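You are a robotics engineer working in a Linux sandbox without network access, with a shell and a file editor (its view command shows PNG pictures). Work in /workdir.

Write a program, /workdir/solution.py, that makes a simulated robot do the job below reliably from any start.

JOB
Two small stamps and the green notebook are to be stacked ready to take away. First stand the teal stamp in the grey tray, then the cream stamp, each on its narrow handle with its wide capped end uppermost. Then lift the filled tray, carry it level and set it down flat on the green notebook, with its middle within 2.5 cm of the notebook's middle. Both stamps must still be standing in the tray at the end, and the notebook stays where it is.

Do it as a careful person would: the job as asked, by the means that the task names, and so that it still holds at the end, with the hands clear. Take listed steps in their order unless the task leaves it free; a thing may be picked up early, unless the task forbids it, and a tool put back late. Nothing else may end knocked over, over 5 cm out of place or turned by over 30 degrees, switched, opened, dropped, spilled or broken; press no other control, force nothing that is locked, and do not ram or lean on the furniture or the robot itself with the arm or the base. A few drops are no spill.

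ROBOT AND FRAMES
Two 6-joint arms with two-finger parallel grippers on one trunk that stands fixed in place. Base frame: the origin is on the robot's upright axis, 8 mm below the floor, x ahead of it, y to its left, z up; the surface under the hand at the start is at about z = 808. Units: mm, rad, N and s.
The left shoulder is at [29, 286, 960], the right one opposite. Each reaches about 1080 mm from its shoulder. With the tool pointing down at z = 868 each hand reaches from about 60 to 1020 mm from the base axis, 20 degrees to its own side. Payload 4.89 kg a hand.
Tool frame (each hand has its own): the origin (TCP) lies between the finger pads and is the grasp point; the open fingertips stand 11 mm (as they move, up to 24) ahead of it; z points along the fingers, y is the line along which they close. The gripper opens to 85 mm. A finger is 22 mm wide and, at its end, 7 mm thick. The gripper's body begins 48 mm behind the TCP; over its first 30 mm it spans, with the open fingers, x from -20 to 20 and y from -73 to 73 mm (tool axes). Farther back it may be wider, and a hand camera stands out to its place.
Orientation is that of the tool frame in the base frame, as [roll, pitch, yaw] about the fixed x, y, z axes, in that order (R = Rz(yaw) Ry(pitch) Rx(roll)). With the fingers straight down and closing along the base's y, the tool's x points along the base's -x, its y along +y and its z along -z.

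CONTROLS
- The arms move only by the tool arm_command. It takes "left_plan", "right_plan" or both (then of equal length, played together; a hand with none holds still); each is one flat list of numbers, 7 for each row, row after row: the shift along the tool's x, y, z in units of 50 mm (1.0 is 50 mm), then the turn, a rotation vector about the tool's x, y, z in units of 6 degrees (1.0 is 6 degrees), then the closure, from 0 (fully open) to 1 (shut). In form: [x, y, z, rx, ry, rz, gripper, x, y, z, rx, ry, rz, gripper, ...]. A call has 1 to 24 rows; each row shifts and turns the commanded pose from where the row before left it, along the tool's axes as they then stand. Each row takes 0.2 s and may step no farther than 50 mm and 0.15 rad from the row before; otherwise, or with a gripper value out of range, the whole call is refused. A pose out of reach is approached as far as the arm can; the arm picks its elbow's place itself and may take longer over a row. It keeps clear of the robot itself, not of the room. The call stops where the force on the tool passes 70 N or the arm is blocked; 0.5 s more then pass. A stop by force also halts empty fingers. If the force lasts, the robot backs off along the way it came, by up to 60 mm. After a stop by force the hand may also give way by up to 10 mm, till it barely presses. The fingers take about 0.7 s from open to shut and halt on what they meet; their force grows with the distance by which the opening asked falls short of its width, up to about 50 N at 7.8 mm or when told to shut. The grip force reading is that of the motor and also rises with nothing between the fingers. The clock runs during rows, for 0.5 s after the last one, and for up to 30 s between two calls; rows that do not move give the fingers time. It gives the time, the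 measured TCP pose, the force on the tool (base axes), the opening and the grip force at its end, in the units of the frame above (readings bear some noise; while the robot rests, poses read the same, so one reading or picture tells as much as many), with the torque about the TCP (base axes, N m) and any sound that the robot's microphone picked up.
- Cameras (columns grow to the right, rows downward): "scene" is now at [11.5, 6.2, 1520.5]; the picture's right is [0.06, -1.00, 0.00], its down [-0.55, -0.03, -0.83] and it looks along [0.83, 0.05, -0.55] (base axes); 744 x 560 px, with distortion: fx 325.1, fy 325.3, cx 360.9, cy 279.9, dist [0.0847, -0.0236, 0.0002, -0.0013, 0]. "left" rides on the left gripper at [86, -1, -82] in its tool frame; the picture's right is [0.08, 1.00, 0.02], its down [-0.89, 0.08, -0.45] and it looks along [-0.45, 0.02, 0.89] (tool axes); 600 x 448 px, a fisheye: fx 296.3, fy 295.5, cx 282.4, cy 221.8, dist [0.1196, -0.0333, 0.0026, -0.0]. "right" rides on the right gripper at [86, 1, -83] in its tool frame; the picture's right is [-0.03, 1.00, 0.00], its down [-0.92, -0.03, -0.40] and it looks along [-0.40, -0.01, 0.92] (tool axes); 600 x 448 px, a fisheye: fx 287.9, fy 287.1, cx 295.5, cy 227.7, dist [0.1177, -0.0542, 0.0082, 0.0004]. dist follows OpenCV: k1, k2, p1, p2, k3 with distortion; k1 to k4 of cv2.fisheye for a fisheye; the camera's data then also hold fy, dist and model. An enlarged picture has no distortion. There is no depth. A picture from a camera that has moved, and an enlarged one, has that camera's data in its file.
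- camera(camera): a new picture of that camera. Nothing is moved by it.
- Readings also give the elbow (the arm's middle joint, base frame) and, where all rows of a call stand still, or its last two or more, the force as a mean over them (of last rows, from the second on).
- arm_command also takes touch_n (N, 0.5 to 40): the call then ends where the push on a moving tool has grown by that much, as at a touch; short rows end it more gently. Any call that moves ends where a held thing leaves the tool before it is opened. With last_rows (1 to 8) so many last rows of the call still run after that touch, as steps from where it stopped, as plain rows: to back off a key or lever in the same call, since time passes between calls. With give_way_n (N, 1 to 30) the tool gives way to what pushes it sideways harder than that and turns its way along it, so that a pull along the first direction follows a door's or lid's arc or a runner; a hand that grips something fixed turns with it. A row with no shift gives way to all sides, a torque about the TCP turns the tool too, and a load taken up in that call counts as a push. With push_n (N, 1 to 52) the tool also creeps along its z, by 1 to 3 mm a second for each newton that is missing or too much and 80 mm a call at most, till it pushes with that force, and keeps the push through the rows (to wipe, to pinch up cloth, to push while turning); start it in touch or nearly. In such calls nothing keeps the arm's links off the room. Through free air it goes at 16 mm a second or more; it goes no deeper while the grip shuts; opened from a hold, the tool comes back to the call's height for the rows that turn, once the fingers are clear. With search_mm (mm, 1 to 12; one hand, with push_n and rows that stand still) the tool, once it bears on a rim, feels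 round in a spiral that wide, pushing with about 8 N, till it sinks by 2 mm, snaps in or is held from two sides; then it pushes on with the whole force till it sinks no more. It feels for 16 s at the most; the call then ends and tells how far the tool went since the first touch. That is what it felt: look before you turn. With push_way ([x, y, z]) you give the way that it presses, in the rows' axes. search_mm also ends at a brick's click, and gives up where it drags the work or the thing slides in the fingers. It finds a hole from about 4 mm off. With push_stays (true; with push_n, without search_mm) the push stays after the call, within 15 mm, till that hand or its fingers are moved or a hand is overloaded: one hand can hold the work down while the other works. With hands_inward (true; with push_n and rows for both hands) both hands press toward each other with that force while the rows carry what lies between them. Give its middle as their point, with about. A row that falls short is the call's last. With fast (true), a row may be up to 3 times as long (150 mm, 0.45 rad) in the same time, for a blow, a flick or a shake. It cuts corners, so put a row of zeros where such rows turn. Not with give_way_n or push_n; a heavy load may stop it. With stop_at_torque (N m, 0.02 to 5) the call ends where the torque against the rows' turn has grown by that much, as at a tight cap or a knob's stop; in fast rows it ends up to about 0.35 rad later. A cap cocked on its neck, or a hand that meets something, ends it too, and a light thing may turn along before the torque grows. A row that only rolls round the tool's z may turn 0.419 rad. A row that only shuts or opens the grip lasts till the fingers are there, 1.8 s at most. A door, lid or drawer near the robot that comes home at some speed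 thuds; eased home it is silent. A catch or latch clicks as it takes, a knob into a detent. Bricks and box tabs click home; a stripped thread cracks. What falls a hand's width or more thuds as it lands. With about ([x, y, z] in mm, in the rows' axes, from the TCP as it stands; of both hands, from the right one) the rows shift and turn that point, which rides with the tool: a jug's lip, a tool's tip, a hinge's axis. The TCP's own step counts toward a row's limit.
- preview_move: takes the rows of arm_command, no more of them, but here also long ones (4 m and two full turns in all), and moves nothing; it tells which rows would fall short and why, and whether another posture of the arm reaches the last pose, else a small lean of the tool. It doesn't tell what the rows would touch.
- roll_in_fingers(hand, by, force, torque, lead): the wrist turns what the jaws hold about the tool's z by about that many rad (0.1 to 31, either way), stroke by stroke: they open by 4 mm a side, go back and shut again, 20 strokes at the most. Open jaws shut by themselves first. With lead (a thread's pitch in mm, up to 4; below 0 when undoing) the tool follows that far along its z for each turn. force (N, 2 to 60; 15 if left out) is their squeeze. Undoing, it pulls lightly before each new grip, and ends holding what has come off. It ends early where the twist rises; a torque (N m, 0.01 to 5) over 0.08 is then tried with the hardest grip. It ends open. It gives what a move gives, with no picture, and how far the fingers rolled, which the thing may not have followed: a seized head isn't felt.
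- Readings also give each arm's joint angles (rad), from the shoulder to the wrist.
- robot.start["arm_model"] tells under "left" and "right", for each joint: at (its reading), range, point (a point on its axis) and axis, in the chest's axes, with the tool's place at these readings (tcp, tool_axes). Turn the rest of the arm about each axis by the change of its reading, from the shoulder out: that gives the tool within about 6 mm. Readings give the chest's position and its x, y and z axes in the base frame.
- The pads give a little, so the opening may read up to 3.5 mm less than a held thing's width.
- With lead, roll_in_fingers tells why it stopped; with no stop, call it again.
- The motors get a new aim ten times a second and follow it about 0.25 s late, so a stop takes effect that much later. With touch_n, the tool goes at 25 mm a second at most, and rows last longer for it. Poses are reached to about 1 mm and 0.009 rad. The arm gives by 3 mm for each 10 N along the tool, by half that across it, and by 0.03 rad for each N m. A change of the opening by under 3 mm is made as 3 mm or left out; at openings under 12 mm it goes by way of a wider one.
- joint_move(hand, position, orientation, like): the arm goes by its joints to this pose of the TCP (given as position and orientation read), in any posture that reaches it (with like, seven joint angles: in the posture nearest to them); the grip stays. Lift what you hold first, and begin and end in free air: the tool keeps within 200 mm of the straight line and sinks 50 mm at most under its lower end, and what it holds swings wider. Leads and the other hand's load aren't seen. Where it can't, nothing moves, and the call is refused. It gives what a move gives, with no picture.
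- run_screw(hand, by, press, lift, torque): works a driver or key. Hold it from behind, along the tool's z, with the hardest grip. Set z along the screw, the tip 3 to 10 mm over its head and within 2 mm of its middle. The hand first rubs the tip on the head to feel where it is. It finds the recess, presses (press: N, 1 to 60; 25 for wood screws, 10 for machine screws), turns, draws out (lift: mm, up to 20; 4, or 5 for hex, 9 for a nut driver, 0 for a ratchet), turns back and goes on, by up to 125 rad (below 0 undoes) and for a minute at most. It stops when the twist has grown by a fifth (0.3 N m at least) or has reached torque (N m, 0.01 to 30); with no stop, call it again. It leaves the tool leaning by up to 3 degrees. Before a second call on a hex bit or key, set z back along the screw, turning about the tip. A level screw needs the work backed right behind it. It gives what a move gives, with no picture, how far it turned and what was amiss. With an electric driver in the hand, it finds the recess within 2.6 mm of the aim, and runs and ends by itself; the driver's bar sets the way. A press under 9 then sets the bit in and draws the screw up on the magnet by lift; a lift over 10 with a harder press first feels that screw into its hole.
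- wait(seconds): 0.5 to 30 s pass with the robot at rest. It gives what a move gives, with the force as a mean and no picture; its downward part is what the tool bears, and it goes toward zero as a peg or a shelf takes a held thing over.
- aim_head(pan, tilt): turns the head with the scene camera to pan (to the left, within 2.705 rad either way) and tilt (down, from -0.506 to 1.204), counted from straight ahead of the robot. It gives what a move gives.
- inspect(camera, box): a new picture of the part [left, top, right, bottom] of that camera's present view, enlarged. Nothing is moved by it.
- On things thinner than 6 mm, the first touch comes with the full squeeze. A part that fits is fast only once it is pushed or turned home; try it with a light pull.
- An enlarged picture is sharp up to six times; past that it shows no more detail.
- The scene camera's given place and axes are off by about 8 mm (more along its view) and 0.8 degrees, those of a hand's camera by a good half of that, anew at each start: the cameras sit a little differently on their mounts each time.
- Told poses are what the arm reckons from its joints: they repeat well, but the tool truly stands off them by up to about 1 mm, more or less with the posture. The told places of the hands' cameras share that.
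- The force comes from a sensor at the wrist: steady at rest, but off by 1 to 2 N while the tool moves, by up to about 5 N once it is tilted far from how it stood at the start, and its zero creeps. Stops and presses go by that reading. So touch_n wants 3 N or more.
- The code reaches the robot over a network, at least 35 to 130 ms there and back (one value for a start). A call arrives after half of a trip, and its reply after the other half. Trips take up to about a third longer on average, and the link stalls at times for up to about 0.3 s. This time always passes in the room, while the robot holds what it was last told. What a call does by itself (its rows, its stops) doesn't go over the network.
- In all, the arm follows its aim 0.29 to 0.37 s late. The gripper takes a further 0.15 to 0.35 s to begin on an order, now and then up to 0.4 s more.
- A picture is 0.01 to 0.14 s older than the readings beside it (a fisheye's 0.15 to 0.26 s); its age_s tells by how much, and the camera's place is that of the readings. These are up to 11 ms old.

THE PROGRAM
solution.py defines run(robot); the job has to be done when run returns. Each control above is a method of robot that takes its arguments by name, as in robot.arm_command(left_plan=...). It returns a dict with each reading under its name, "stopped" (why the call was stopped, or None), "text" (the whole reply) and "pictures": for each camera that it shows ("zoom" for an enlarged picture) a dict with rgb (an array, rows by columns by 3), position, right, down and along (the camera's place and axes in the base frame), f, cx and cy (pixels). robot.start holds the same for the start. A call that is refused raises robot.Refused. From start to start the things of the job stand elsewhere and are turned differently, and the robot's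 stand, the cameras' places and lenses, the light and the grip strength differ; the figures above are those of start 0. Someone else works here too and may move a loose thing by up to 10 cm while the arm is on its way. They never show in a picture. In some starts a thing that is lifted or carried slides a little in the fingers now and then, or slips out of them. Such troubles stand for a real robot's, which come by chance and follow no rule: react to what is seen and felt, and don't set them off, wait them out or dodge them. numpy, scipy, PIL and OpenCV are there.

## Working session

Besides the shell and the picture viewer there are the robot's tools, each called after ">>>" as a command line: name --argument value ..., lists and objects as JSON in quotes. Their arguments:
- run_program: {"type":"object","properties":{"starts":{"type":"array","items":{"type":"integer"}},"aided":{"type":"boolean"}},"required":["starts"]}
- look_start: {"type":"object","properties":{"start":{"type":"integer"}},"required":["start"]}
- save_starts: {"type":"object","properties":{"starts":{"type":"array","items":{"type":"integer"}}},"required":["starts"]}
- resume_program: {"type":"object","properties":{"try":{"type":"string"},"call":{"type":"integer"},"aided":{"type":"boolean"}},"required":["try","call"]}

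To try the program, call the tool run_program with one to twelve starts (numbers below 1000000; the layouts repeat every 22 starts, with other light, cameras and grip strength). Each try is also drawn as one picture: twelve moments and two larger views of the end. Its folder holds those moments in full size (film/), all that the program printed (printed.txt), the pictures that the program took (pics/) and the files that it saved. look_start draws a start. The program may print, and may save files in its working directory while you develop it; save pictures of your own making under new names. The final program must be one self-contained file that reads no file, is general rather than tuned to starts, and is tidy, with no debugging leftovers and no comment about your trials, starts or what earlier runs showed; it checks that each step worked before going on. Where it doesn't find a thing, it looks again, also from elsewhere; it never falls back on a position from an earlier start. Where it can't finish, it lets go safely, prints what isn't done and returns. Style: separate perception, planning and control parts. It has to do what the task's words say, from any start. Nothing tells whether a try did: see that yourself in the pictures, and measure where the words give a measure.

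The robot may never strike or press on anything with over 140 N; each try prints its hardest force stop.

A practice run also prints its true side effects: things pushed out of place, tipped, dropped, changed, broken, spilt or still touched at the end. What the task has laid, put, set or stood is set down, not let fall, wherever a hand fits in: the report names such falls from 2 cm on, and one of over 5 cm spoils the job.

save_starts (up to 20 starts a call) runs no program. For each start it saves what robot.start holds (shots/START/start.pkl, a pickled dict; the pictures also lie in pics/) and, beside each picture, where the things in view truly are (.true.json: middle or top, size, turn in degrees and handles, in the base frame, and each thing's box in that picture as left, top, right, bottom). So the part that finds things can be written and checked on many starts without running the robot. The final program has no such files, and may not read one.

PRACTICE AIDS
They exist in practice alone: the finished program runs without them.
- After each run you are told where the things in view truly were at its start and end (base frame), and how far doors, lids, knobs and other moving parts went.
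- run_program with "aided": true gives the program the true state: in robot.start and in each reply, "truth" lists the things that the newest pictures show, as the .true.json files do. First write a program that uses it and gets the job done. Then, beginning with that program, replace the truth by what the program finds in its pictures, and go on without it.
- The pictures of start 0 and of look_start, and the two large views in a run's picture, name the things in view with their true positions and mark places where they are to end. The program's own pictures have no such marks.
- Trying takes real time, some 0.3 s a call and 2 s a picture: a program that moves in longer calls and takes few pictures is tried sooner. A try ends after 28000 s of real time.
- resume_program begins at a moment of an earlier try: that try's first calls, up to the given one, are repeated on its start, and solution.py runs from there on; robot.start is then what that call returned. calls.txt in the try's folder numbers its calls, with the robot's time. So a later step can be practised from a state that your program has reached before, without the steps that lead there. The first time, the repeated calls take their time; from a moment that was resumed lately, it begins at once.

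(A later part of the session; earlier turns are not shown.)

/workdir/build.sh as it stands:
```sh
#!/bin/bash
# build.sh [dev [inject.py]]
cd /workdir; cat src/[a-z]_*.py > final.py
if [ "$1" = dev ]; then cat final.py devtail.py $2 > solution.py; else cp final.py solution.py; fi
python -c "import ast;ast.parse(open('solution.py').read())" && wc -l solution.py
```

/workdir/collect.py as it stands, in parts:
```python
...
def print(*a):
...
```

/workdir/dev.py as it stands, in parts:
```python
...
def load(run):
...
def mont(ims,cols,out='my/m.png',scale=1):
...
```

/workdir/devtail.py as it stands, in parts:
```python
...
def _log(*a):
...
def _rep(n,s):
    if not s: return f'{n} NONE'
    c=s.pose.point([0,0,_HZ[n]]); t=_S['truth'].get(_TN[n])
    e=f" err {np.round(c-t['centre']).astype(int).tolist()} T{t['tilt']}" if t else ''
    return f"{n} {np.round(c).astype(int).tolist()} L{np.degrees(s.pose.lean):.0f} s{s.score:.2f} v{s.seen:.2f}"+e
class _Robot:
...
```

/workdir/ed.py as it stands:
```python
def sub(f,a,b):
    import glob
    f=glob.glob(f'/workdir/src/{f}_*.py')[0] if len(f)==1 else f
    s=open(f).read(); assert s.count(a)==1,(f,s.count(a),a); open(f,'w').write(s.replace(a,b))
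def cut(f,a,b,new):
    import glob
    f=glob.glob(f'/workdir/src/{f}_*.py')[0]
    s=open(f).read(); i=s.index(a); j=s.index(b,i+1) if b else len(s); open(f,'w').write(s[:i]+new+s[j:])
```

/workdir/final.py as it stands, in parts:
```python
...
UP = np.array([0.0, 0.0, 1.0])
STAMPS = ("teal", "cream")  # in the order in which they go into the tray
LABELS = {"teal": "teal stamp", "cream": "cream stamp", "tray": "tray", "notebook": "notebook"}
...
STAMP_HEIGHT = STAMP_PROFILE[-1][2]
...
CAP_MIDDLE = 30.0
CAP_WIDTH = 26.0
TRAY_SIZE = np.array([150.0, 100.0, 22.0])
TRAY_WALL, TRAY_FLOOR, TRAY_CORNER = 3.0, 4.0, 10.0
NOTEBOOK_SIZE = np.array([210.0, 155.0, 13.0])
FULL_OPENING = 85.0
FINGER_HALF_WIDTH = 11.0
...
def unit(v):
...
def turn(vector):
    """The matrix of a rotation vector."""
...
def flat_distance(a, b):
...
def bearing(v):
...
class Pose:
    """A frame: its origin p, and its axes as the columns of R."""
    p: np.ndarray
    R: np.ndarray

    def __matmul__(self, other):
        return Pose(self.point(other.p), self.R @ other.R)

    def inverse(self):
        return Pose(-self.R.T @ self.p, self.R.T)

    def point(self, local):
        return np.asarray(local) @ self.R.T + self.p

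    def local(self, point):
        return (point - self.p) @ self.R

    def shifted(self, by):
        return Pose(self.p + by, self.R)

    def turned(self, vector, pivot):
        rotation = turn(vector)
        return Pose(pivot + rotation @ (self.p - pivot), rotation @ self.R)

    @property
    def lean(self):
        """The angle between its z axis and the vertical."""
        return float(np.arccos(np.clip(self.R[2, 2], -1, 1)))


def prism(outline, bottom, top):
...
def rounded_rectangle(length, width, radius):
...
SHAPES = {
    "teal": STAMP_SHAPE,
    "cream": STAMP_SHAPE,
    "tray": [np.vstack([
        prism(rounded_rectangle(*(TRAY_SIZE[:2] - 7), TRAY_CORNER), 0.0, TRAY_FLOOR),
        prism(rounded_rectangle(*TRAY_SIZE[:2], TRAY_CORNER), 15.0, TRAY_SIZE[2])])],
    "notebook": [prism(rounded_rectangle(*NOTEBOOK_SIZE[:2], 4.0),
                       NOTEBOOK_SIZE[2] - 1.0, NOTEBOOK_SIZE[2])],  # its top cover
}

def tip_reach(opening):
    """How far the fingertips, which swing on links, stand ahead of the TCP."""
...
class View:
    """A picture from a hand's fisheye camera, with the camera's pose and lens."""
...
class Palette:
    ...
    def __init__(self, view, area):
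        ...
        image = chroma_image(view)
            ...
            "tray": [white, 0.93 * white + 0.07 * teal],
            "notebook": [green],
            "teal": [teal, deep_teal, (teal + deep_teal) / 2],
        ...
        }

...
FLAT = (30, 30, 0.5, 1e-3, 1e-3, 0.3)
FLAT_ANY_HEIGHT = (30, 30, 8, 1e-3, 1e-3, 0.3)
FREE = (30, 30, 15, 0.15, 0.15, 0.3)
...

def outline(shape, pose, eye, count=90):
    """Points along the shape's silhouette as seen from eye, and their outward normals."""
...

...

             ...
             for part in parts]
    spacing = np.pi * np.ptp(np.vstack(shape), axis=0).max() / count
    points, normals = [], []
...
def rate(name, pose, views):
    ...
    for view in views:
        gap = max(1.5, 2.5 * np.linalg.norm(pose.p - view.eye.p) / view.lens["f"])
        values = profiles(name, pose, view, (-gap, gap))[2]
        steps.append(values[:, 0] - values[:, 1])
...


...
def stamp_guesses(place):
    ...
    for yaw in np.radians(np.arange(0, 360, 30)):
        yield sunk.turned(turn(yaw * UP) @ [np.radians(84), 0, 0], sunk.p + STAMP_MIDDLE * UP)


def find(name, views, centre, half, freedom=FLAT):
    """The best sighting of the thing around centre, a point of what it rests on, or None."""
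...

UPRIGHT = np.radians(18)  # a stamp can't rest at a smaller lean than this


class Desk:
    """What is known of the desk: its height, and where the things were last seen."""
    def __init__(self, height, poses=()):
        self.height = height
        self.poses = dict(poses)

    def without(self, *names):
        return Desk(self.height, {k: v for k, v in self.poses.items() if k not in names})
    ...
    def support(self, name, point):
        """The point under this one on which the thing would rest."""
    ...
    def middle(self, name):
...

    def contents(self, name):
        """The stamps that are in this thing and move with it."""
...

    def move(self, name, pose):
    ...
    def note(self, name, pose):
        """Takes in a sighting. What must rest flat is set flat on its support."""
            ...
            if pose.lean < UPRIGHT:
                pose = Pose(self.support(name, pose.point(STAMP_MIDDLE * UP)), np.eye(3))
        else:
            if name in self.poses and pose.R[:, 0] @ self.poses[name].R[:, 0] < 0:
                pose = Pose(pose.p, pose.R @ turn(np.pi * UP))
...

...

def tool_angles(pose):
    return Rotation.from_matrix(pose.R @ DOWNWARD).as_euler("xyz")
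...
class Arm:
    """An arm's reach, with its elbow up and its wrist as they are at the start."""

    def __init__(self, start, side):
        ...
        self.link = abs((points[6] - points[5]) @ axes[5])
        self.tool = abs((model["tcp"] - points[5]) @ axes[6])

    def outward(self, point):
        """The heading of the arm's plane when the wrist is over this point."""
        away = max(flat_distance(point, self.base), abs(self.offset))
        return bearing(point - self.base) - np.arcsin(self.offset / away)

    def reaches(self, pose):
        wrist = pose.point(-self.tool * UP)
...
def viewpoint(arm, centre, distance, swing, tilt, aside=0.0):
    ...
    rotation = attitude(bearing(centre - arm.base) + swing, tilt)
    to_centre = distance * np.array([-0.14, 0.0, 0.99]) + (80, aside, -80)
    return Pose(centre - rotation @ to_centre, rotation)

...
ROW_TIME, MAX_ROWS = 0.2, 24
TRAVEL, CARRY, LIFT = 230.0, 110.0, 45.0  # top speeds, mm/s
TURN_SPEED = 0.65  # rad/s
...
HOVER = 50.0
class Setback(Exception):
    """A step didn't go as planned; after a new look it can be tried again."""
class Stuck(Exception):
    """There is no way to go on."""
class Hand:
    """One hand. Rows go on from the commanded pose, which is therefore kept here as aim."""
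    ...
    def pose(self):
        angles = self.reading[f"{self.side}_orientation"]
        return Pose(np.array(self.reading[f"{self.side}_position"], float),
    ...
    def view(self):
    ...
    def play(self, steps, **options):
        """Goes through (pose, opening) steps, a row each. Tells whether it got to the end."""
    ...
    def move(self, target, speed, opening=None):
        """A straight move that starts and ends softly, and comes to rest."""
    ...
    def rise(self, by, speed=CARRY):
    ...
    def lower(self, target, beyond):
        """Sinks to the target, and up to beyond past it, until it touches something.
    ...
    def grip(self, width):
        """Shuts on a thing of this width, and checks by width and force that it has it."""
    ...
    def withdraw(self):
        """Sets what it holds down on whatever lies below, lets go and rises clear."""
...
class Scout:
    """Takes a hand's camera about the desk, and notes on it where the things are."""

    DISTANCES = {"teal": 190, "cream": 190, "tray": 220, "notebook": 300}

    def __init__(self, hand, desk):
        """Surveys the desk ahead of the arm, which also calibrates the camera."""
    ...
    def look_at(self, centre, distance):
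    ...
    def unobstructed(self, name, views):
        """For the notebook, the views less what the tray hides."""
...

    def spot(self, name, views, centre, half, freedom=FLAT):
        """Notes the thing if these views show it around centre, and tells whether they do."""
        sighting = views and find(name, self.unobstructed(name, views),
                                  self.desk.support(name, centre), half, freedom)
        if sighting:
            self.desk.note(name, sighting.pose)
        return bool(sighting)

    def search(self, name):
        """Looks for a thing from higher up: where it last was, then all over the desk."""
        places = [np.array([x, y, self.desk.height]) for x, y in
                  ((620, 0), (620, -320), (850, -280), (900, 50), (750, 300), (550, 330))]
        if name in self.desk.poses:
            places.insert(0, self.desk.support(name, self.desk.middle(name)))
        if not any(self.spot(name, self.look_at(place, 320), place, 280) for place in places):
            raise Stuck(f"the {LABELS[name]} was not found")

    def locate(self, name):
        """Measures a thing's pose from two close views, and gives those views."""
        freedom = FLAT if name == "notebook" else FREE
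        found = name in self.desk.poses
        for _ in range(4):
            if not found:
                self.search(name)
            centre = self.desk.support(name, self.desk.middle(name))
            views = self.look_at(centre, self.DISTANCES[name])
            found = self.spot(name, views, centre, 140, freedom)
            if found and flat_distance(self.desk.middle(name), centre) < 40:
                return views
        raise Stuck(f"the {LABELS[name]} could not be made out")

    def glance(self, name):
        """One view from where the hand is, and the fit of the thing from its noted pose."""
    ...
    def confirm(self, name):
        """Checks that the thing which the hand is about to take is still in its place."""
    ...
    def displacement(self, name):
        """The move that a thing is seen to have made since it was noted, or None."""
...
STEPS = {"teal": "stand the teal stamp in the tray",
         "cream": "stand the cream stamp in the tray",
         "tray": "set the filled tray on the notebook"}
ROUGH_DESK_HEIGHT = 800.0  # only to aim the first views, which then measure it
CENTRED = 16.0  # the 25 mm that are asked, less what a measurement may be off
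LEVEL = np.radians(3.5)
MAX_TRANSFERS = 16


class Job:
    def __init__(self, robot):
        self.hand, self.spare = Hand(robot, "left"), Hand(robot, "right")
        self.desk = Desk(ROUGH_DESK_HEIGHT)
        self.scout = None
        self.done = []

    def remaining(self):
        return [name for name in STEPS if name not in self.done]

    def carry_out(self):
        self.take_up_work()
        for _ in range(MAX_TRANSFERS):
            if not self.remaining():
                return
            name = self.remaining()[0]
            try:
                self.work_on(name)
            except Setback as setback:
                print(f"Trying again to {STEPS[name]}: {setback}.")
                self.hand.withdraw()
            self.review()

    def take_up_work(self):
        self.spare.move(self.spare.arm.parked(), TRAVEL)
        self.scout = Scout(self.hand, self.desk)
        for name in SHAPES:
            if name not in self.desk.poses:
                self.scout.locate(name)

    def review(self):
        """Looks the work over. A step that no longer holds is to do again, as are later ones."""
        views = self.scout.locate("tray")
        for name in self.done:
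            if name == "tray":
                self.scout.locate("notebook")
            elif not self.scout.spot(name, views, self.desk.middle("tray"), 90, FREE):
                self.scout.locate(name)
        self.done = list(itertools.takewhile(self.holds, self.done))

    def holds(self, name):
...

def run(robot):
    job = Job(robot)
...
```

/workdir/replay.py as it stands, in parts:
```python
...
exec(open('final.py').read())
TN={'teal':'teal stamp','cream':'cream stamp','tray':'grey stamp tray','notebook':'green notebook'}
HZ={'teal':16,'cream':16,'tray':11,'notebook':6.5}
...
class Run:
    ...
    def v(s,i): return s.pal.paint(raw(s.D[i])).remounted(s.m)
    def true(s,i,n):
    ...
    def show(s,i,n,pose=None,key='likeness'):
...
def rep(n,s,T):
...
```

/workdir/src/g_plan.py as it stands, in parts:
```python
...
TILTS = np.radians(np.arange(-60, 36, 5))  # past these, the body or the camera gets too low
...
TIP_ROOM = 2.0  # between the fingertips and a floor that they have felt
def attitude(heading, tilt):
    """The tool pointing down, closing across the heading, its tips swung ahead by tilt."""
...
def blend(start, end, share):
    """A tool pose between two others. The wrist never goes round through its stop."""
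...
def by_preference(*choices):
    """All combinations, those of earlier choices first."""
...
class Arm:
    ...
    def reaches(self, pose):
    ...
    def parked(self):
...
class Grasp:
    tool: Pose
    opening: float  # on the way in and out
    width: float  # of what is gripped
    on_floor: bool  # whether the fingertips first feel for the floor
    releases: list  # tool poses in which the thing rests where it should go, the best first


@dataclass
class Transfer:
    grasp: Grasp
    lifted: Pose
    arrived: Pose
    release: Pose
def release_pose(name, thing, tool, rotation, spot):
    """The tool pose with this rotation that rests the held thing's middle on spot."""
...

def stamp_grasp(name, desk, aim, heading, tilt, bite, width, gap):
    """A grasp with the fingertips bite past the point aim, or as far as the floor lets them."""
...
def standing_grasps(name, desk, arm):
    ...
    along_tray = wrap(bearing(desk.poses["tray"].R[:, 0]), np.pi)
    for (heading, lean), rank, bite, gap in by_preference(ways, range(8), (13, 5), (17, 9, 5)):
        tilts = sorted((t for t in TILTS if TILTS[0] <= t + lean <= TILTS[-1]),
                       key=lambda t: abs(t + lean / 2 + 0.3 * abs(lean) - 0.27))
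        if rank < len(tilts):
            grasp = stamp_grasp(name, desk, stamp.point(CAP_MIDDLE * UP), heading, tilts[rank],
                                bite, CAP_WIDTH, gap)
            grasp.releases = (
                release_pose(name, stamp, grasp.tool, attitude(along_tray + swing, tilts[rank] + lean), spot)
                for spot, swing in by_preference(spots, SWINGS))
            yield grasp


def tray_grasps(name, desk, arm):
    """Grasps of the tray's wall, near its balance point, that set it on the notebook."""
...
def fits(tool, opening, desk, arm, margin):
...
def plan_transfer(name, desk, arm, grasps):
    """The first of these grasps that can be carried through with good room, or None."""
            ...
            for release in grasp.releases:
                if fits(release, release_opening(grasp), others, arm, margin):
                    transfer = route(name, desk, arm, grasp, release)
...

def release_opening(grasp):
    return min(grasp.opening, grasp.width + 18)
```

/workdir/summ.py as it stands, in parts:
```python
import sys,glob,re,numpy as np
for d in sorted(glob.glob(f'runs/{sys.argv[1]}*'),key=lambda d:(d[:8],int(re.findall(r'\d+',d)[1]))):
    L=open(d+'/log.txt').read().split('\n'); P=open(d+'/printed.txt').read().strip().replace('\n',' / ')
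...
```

View /workdir/my/m.png

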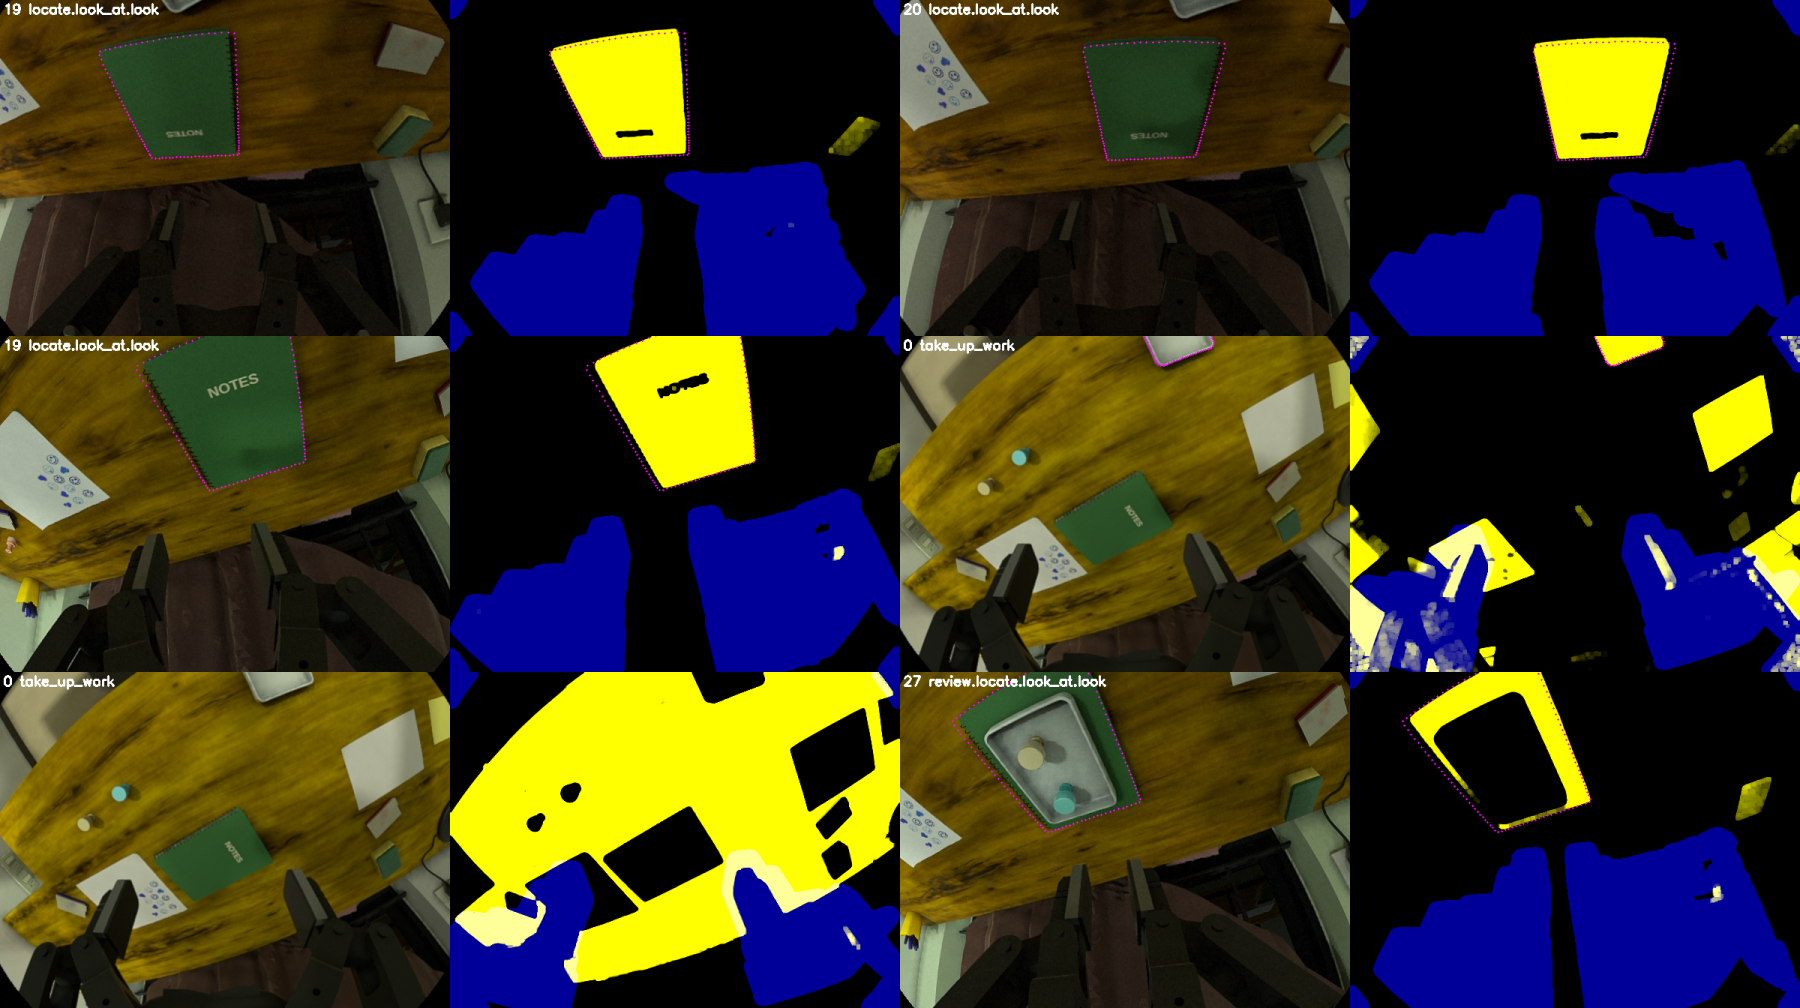

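```bash
cd /workdir && python - <<'E'
import pickle
from final import *
o=[]
for n in range(40):
    s=pickle.load(open(f'shots/{n}/start.pkl','rb'))
    for h in('left','right'):
        t=Pose(np.array(s[h+'_position']),Rotation.from_euler('xyz',s[h+'_orientation']).as_matrix()); p=s['pictures'][h]
        e=t.inverse()@View(p).eye
        o.append([*e.p,np.arctan2(-e.R[0,2],e.R[2,2]),e.R[1,2],e.R[0,0],p['f'],p['cy'],p['model']=='fisheye'])
o=np.array(o); print(o.min(0).round(2),o.max(0).round(2),sep='\n')
E
python - <<'E'
from ed import *
sub('a','''    "notebook": [prism(rounded_rectangle(*NOTEBOOK_SIZE[:2], 4.0),
                       NOTEBOOK_SIZE[2] - 1.0, NOTEBOOK_SIZE[2])],  # its top cover
''','''    "notebook": [prism(rounded_rectangle(NOTEBOOK_SIZE[0], NOTEBOOK_SIZE[1] - SPIRAL_WIDTH, 4.0),
                       NOTEBOOK_SIZE[2] / 2, NOTEBOOK_SIZE[2])],
''')
sub('a','''13.0])

FULL''','''13.0])
SPIRAL_WIDTH = 6.0  # the strip along the notebook's spine that isn't green

FULL''')
sub('e','''        gap = max(1.5, 2.5 * np.linalg.norm(pose.p - view.eye.p) / view.lens["f"])
''','''        pixel = np.linalg.norm(pose.p - view.eye.p) / view.lens["f"]
        gap = max(1.5, 2.5 * pixel, 0.025 * length_of(SHAPES[name]))
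''')
sub('e','np.pi * np.ptp(np.vstack(shape), axis=0).max() / count','np.pi * length_of(shape) / count')
sub('e','def outline(','''def length_of(shape):
    return np.ptp(np.vstack(shape), axis=0).max()


def outline(''')
sub('g','''        self.tool = abs((model["tcp"] - points[5]) @ axes[6])
''','''        self.tool = abs((model["tcp"] - points[5]) @ axes[6])
        picture = start["pictures"][side]
        eye = tool_pose(start, side).inverse() @ View(picture).eye
        # In the tool frame: the camera, and the way midway from its picture's top to the fingertips.
        self.camera = eye.p
        top = eye.R @ turn([0.9 * picture["cy"] / picture["f"], 0, 0]) @ UP
        self.gaze = unit((top + unit(tip_reach(40) * UP - eye.p)) * (1, 0, 1))
''')
sub('g','''    to_centre = distance * np.array([-0.14, 0.0, 0.99]) + (80, aside, -80)
    return Pose(centre - rotation @ to_centre, rotation)''','''    return Pose(centre - rotation @ (arm.camera + distance * arm.gaze + (0, aside, 0)), rotation)''')
sub('g','''def tool_angles(''','''def tool_pose(reading, side):
    return Pose(np.array(reading[f"{side}_position"], float),
                Rotation.from_euler("xyz", reading[f"{side}_orientation"]).as_matrix())


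def tool_angles(''')
sub('g','''"""An arm's reach, with its elbow up and its wrist as they are at the start."""''','''"""An arm's reach, with elbow and wrist bent as at the start, and its camera's gaze."""''')
cut('h','        angles = self.reading[','\n    @property\n    def width','        return tool_pose(self.reading, self.side)\n')
cut('h','    def spot(','    def glance(','''    def spot(self, name, views, centre, half, freedom=FLAT):
        """Notes the thing if these views show it around centre, and tells whether they do."""
        sighting = views and find(name, self.unobstructed(name, views), centre, half, freedom)
        if sighting:
            self.desk.note(name, sighting.pose)
        return bool(sighting)

    def leads(self, name):
        """Places where a thing may be: where it last was, then what wider looks turn up."""
        places = [np.array([x, y, self.desk.height]) for x, y in self.LOOKOUTS]
        if name in self.desk.poses:
            places.insert(0, self.desk.place(name))
            places.sort(key=lambda place: flat_distance(place, self.desk.place(name)))
            yield self.desk.place(name)
        for place in places:
            if self.spot(name, self.look_at(place, 320), place, 280, FLAT_ANY_HEIGHT):
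                yield self.desk.place(name)

    def locate(self, name):
        """Measures a thing's pose from two close views, and gives those views."""
        for place in self.leads(name):
            for _ in range(3):
                views = self.look_at(place, self.DISTANCES[name])
                if not self.spot(name, views, place, 140, FLAT if name == "notebook" else FREE):
                    break
                if flat_distance(self.desk.place(name), place) < 40:
                    return views
                place = self.desk.place(name)
        raise Stuck(f"the {LABELS[name]} was not found")

''')
sub('h','''"notebook": 300}
''','''"notebook": 300}
    LOOKOUTS = ((620, 0), (620, -320), (850, -280), (900, 50), (750, 300), (550, 300))
''')
sub('f','''    def contents(''','''    def place(self, name):
        return self.support(name, self.middle(name))

    def contents(''')
E
./build.sh dev; cat > t_re.py <<'E'
from replay import *
for run in sorted(glob.glob(f'runs/{sys.argv[1]}*')):
    R=Run(run); D=R.D; vs=[R.v(i) for i in range(5)]
    o=[rep(n,find(n,vs,np.array([800,0,R.z]),(420,600)),D[4]['truth']) for n in ('notebook','tray')]
    if len(D)>20 and 'start18' not in run:
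        o.append(rep('notebook',find('notebook',[R.v(19),R.v(20)],R.true(20,'notebook').p,140),D[20]['truth']))
        k=len(D)-1; sc=Scout.__new__(Scout); sc.desk=Desk(R.z,{n:Pose(*p) for n,p in D[k]['known'].items()})
        for i in range(20,k):
            if 'displ' in D[i]['tag']:
                sc2=Scout.__new__(Scout); sc2.desk=Desk(R.z,{n:Pose(*p) for n,p in D[i]['known'].items()})
                s=find('notebook',sc2.unobstructed('notebook',[R.v(i)]),R.true(i,'notebook').p,130); o.append(rep('notebook',s,D[i]['truth']))
                s=find('notebook',sc.unobstructed('notebook',[R.v(i+3),R.v(i+4)]),R.true(i,'notebook').p,140); o.append(rep('notebook',s,D[i]['truth'])+(f' v{s.seen:.2f}' if s else ''))
    print(run[9:],' | '.join(o))
E
python t_re.py 009
```

```text
[ 7.370e+01 -5.500e+00 -8.320e+01  3.600e-01 -7.000e-02 -1.100e-01
  2.724e+02  2.106e+02  1.000e+00]
[ 8.530e+01  6.770e+00 -7.490e+01  5.300e-01  7.000e-02  1.200e-01
  3.259e+02  2.374e+02  1.000e+00]
1215 solution.py
start13 note 3,-3,0 L0/0 s0.86 | tray -0,-0,-1 L0/0 s0.99 | note -1,-2,-1 L0/0 s1.00 | note -36,-28,-0 L0/0 s0.66 | note -1,-2,-0 L0/0 s1.00 v0.71
start14 note 8,-4,-1 L0/0 s0.91 | tray 0,-1,-1 L0/0 s0.92 | note 4,-2,-1 L0/0 s1.00 | note NONE | note 5,-2,-0 L0/0 s1.00 v0.74
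start15 note 2,-2,-0 L0/0 s0.91 | tray 0,-0,-1 L0/0 s0.92 | note -1,-0,-0 L0/0 s1.00 | note 1,-1,-0 L0/0 s1.00 | note -1,-0,-0 L0/0 s1.00 v0.71
start16 note 2,4,1 L0/0 s0.96 | tray 1,2,0 L0/0 s0.93 | note 11,-1,0 L0/0 s0.74 | note 10,-2,-0 L0/0 s0.74 | note 3,3,-0 L0/0 s0.93 v0.84 | note NONE | note 3,3,-0 L0/0 s0.93 v0.86
start17 note 0,4,-1 L0/0 s0.97 | tray 0,1,-1 L0/0 s0.98 | note 1,4,-1 L0/0 s1.00 | note NONE | note 1,4,-0 L0/0 s1.00 v0.56
start18 note 4,1,0 L0/0 s0.98 | tray -1,-1,-0 L0/0 s0.86
start19 note -3,-0,-0 L0/0 s0.94 | tray -1,-0,-1 L0/0 s0.91 | note -3,2,-0 L0/0 s0.90 | note NONE | note -3,2,-0 L0/0 s0.87 v0.76
start20 note 2,2,-0 L0/0 s0.95 | tray 1,-1,0 L0/0 s0.98 | note 5,4,-0 L0/0 s1.00 | note NONE | note 6,4,-0 L0/0 s1.00 v0.37 | note NONE | note 3,1,-0 L0/0 s1.00 v0.75 | note NONE | note 2,1,-0 L0/0 s1.00 v0.75
start21 note -1,-0,-2 L0/0 s0.93 | tray -1,-0,-1 L0/0 s0.91 | note -3,0,-1 L0/0 s1.00 | note NONE | note -3,-0,-1 L0/0 s1.00 v0.69
start23 note 4,-2,-1 L0/0 s0.93 | tray -0,0,0 L0/0 s0.97 | note -3,-1,-1 L0/0 s1.00 | note -5,-1,-0 L0/0 s0.88 | note -3,-1,-0 L0/0 s1.00 v0.71
start24 note -3,2,-0 L0/0 s0.91 | tray -0,0,0 L0/0 s0.92 | note -3,3,-0 L0/0 s0.98 | note NONE | note -2,3,-0 L0/0 s0.97 v0.58
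start25 note 10,-5,-1 L0/0 s0.82 | tray 1,-0,-1 L0/0 s0.99 | note 5,-1,-0 L0/0 s1.00 | note 7,-3,-0 L0/0 s1.00 | note 5,-2,-0 L0/0 s1.00 v0.68
```

```bash
cd /workdir && for n in 16 20; do grep "PLAN\|notebook \[.* L" runs/009_start$n/log.txt | cut -c7-130; done; python - <<'E'
from replay import *
a=Run('runs/009_start16'); b=Run('runs/009_start13'); c=Run('runs/009_start14')
def disp(R): return [i for i,d in enumerate(R.D) if 'displ' in d['tag']][-1]
mont(a.show(disp(a),'notebook')+b.show(disp(b),'notebook')+c.show(disp(c),'notebook')+c.show(disp(c),'tray'),4,scale=.75)
E
```

```text
FIND take_up_work.spot notebook [865, 13, 808] L0 s0.77 v0.94 err [0, 7, 1] T0 (0.2s)
PLAN_TRANSFER teal standing_grasps [677, -71, 842] [0, 15, -29] o60.0 room 17.0 lift 34 -> [856, 214, 846] [0, 15, -13] (0.0
PLAN_TRANSFER cream standing_grasps [680, -164, 842] [0, 15, -34] o60.0 room 17.0 lift 34 -> [786, 230, 846] [0, 15, -13] (0
FIND locate.spot notebook [866, 8, 808] L0 s0.63 v1.00 err [1, 2, 1] T0 (0.1s)
PLAN_TRANSFER tray tray_grasps [832, 277, 833] [0, 15, -13] o20 room 7.1 lift 34 -> [894, 48, 846] [0, 15, -40] (0.0s)
GLANCE deliver.displacement notebook [867, 6, 808] L0 s0.66 v0.45 err [2, 0, 1] T0 (0.1s)
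FIND review.locate.spot notebook [866, 8, 808] L0 s0.64 v0.98 err [1, 2, 1] T0 (0.1s)
FIND take_up_work.spot notebook [842, 10, 814] L0 s0.71 v0.93 err [3, 4, 0] T0 (0.2s)
PLAN_TRANSFER teal standing_grasps [602, -48, 848] [0, 15, -30] o60.0 room 17.0 lift 34 -> [546, 94, 852] [0, 15, -8] (0.0s)
PLAN_TRANSFER cream standing_grasps [622, -154, 848] [0, 15, -36] o60.0 room 17.0 lift 34 -> [475, 104, 852] [0, 15, -8] (0.
FIND locate.spot notebook [843, 8, 814] L0 s0.59 v0.97 err [4, 2, 0] T0 (0.1s)
PLAN_TRANSFER tray tray_grasps [517, 155, 840] [0, 15, -8] o20 room 7.1 lift 34 -> [879, 40, 853] [0, 15, -53] (0.0s)
GLANCE deliver.displacement notebook [838, 6, 814] L0 s0.67 v0.46 err [-1, 0, 0] T0 (0.1s)
FIND review.locate.spot notebook [843, 8, 814] L0 s0.66 v0.88 err [4, 2, 0] T0 (0.1s)
```

View /workdir/my/m.png

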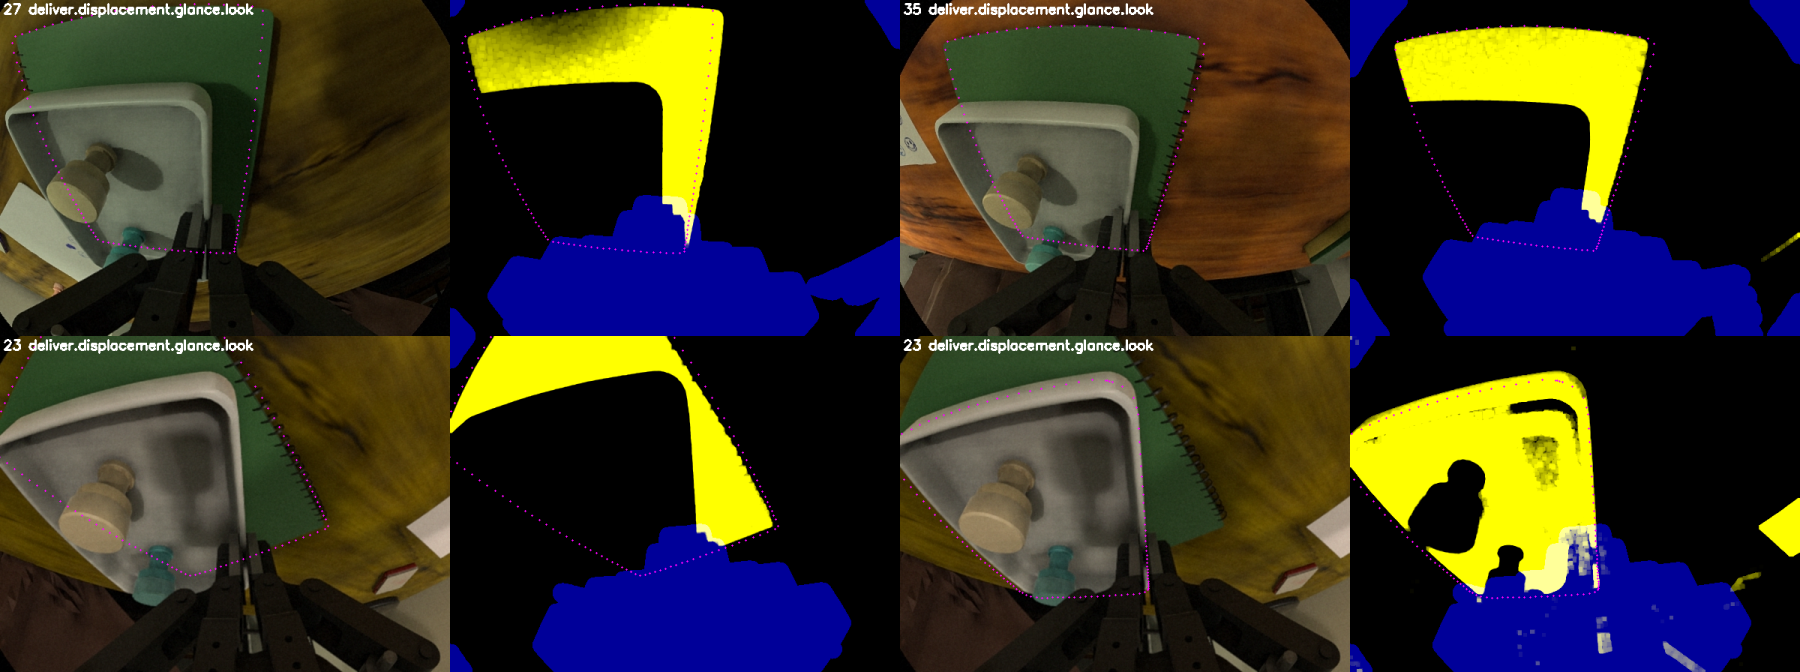

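```bash
cd /workdir && python - <<'E'
from ed import *
sub('c','"notebook": [green],','"notebook": [green, 0.8 * green + 0.2 * white],')
sub('f','''        self.poses = dict(poses)
''','''        self.poses = dict(poses)
        self.homes = {}  # where the stamps were first seen, and so where the table is bare
''')
sub('f','''np.eye(3))
''','''np.eye(3))
            self.homes.setdefault(name, np.append(pose.p[:2], self.height))
''')
sub('g','''def tray_grasps(''','''def laying_grasps(name, desk, arm):
    """Grasps of a fallen stamp that lay it on the bare table, where it can be stood up."""
    stamp, outward = desk.poses[name], arm.outward(desk.middle(name))
    axis = stamp.R[:, 2]
    # Heading, change of tilt, and the height on the stamp and the width that are gripped.
    if stamp.lean > np.pi - UPRIGHT:
        ways = [(outward + swing, tip_over, CAP_MIDDLE, CAP_WIDTH)
                for swing in SWINGS for tip_over in (LYING, -LYING)]
    else:
        ways = [(bearing(side * axis), side * (stamp.lean - LYING), CAP_MIDDLE, CAP_WIDTH)
                for side in (1, -1)]
        ways += [(bearing(side * np.cross(UP, axis)), 0.0, STAMP_HEIGHT / 2, STAMP_HEIGHT)
                 for side in (1, -1)]
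    for (heading, change, height, width), rank, gap in by_preference(ways, range(8), (9, 5)):
        for tilt in tilts_for(change)[rank:rank + 1]:
            grasp = stamp_grasp(desk, stamp.point(height * UP), heading, tilt, 8, width, gap)
            grasp.releases = (
                release_pose(name, stamp, grasp.tool, attitude(
                    arm.outward(spot) + swing + heading - bearing(axis), tilt + change), spot)
                for spot, swing in by_preference(list(desk.homes.values()), SWINGS[::-1]))
            yield grasp


def tray_grasps(''')
cut('g','    for (heading, lean), rank, bite, gap in','def laying_grasps','''    for (heading, lean), rank, bite, gap in by_preference(ways, range(8), (13, 5), (17, 9, 5)):
        for tilt in tilts_for(lean)[rank:rank + 1]:
            grasp = stamp_grasp(desk, stamp.point(CAP_MIDDLE * UP), heading, tilt, bite, CAP_WIDTH, gap)
            grasp.releases = (
                release_pose(name, stamp, grasp.tool, attitude(along_tray + swing, tilt + lean), spot)
                for spot, swing in by_preference(spots, SWINGS))
            yield grasp


''')
sub('g','def stamp_grasp(name, desk, aim,','''def tilts_for(change):
    """The tool's tilts from which it can tilt on by change, the best first."""
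    return sorted((tilt for tilt in TILTS if TILTS[0] <= tilt + change <= TILTS[-1]),
                  key=lambda tilt: abs(tilt + change / 2 + 0.3 * abs(change) - 0.27))


def stamp_grasp(desk, aim,''')
sub('g','''def release_opening(grasp):
    return min(grasp.opening, grasp.width + 18)
''','''def plan_nudge(name, desk, arm):
    """From where to where shut fingers sweep, just over the rim, to push a stamp off the wall."""
    tray = desk.poses["tray"]
    cap = tray.local(desk.poses[name].point(CAP_MIDDLE * UP))[:2]
    inward = unit(np.clip(cap, (-30, 0), (30, 0)) - cap)
    for tilt, swing in by_preference((0.0, 0.25, 0.5, 0.6), SWINGS):
        rotation = attitude(arm.outward(tray.p) + swing, tilt)
        height = TRAY_SIZE[2] + 2.5 + FINGER_HALF_WIDTH * np.sin(tilt)
        start, end = (Pose(tray.point([*(cap + by * inward), height]) - tip_reach(0) * rotation[:, 2],
                           rotation) for by in (-34, 6))
        if fits(start, 0, desk, arm, 2.0) and fits(end, 0, desk.without(name), arm, 2.0):
            return start, end
    return None
''')
sub('g','release_opening(grasp), others','grasp.release_opening, others')
sub('g','''    opening: float  # on the way in and out
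''','''    opening: float  # on the way in
''')
sub('g','''the best first


@dataclass''','''the best first

    @property
    def release_opening(self):
        return min(self.opening, self.width + 18)


@dataclass''')
sub('a','''TRAY_SIZE = np''','''LYING = np.radians(80)  # its lean when it lies on its side
UPRIGHT = np.radians(18)  # from a smaller lean than this it stands up by itself
TRAY_SIZE = np''')
sub('f','''UPRIGHT = np.radians(18)  # a stamp can't rest at a smaller lean than this


''','')
sub('e','[np.radians(84), 0, 0]','[LYING, 0, 0]')
cut('i','class Job:','def run(','''class Job:
    def __init__(self, robot):
        self.hand, self.spare = Hand(robot, "left"), Hand(robot, "right")
        self.desk = Desk(ROUGH_DESK_HEIGHT)
        self.scouts = {}
        self.done = []

    @property
    def scout(self):
        return self.scouts[self.hand]

    @property
    def remaining(self):
        return [name for name in STEPS if name not in self.done]

    def carry_out(self):
        self.take_up_work()
        for _ in range(MAX_ROUNDS):
            if not self.remaining:
                return
            name = self.remaining[0]
            try:
                finished = self.work_on(name)
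            except Setback as setback:
                print(f"Trying again to {STEPS[name]}: {setback}.")
                self.hand.withdraw()
                finished = False
            self.review(self.done + [name] if finished else self.done)

    def take_up_work(self):
        self.spare.move(self.spare.arm.parked(), TRAVEL)
        if self.hand not in self.scouts:
            self.scouts[self.hand] = Scout(self.hand, self.desk)
        for name in ("notebook", "tray", *STAMPS):
            if name not in self.desk.poses:
                self.scout.locate(name)

    def review(self, steps):
        """Looks these steps over. One that doesn't hold is to do again, as are later ones."""
        views = self.scout.locate("tray")
        for name in steps:
            if name == "tray":
                self.scout.locate("notebook")
            elif not self.scout.spot(name, views, self.desk.middle("tray"), 90, FREE):
                self.scout.locate(name)
        self.done = list(itertools.takewhile(self.holds, steps))

    def holds(self, name):
        pose = self.desk.poses[name]
        if name == "tray":
            return pose.lean < LEVEL and flat_distance(pose.p, self.desk.middle("notebook")) < CENTRED
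        return pose.lean < UPRIGHT and name in self.desk.contents("tray")

    def work_on(self, name):
        """Does the step and gives True, or only clears the way for it and gives False."""
        if name == "tray" or self.desk.poses["tray"].lean > LEVEL:
            self.scout.locate("notebook")
            if self.transfer("tray", tray_grasps, "notebook"):
                return name == "tray"
            raise Stuck("neither hand can bring the tray to the notebook")
        self.scout.locate(name)
        if self.transfer(name, standing_grasps, "tray"):
            return True
        if self.transfer(name, laying_grasps) or self.nudge(name):
            return False
        raise Stuck(f"neither hand can get at the {LABELS[name]}")

    def transfer(self, name, grasps, destination=None):
        """Moves a thing with the hand at work or else the other; False if neither can."""
        plan = plan_transfer(name, self.desk, self.hand.arm, grasps)
        if not plan:
            plan = plan_transfer(name, self.desk, self.spare.arm, grasps)
            if not plan:
                return False
            self.hand, self.spare = self.spare, self.hand
            self.take_up_work()
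        self.pick(name, plan.grasp)
        hold = self.hand.aim.inverse() @ self.desk.poses[name]
        try:
            self.hand.move(plan.lifted, LIFT)
            self.hand.move(plan.arrived, CARRY)
            self.desk.move(name, self.hand.aim @ hold)
            self.set_down(plan, destination)
        finally:
            self.desk.move(name, self.hand.aim @ hold)
        self.hand.rise(HOVER)
        return True

    def pick(self, name, grasp):
        hand = self.hand
        hand.move(grasp.tool.shifted(HOVER * UP), TRAVEL, grasp.opening)
        self.scout.confirm(name)
        touched = hand.lower(grasp.tool, 10.0 if grasp.on_floor else 0.0)
        if touched is not None:
            if touched > 5:
                raise Setback("the fingers met something on the way to it")
            hand.rise(TIP_ROOM)
        self.scout.confirm(name)
        hand.grip(grasp.width)

    def set_down(self, plan, destination):
        """Lowers the load by touch and lets go. If the touch is amiss, takes the load back."""
        hand, release = self.hand, plan.release
        moved = destination and self.scout.displacement(destination)
        if moved and hand.arm.reaches(moved @ release):
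            release = moved @ release
            hand.move(moved @ plan.arrived, CARRY)
        touched = hand.lower(release, 18.0)
        if touched is None or not -8 < touched < 15:
            hand.rise(max(plan.arrived.p[2] - hand.aim.p[2], 15), LIFT)
            hand.move(plan.lifted.shifted((hand.aim.p - plan.arrived.p) * UP), CARRY)
            raise Setback("its place was not felt where it was seen")
        hand.release(plan.grasp.release_opening)

    def nudge(self, name):
        """Pushes a stamp out of a corner of the tray; False if that can't be done."""
        sweep = name in self.desk.contents("tray") and plan_nudge(name, self.desk, self.hand.arm)
        if sweep:
            start, end = sweep
            self.hand.move(start.shifted(HOVER * UP), TRAVEL, 0.0)
            if self.hand.lower(start, 0.0) is not None:
                raise Setback("the fingers met something on the way to it")
            self.hand.move(end, NUDGE)
            self.hand.rise(HOVER)
        return bool(sweep)

    def clear_hands(self):
        self.hand.withdraw()
        self.hand.move(self.hand.arm.parked(), TRAVEL, FULL_OPENING)


''')
sub('i','MAX_TRANSFERS = 16','MAX_ROUNDS = 18')
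sub('h','TRAVEL, CARRY, LIFT = 230.0, 110.0, 45.0','TRAVEL, CARRY, LIFT, NUDGE = 230.0, 110.0, 45.0, 20.0')
E
cat > inj1.py <<'E'

def _inject(R):
    """Drops things, tips them over, and falsifies noted places (as if they had been moved)."""
    seed=int(R.start['pictures']['left']['f']*10+R.start['pictures']['right']['cx']*10)+SEED
    rng=np.random.default_rng(seed); mode=MODES[rng.integers(len(MODES))]; _log('INJECT',mode); print('INJECT',mode)
    st=dict(name=None,left=1)
    pick=Job.pick
    def _pick(s,name,g): st['name']=name; return pick(s,name,g)
    Job.pick=_pick
    kind,who=mode.split()
    mv=Hand.move
    def _move(s,target,speed,opening=None):
        if st['left'] and st['name']==who and s.held_width and speed==CARRY and kind in('drop','tip','tipin'):
            st['left']-=1
            share={'drop':rng.uniform(.05,1),'tip':rng.uniform(0,.3),'tipin':1}[kind]
            p=blend(s.aim,target,share)
            if kind!='drop':
                p=p.shifted(UP*12); mv(s,p,speed)
                p=Pose(p.p+[0,rng.uniform(-10,22),0],attitude(s.arm.outward(p.p)+rng.uniform(-1.9,1.9),-.45))
                if not s.arm.reaches(p): p=Pose(p.p,attitude(s.arm.outward(p.p)+rng.choice([-1.8,1.8]),-.45))
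                mv(s,p,speed); p=p.shifted(-UP*28)
            mv(s,p,speed); s.play([(s.aim,s.held_width+12)]*3)
        return mv(s,target,speed,opening)
    Hand.move=_move
    if kind in('moved','dest'):
        tr=Job.transfer
        def _transfer(s,name,grasps,destination=None):
            if st['left'] and name==who:
                st['left']-=1; k=name if kind=='moved' else destination; p=s.desk.poses[k]; a=rng.uniform(0,6.28)
                d=rng.uniform(15,90)*np.array([np.cos(a),np.sin(a),0]); _log('SHIFT',k,d)
                s.desk.move(k,p.turned(rng.uniform(-.3,.3)*UP,p.p).shifted(d))
            return tr(s,name,grasps,destination)
        Job.transfer=_transfer
E
(cat inj1.py; echo "SEED=0; MODES=['tip teal','tip cream','tipin teal','tipin cream']") > inj.py; ./build.sh dev inj.py
```

```text
1312 solution.py
```

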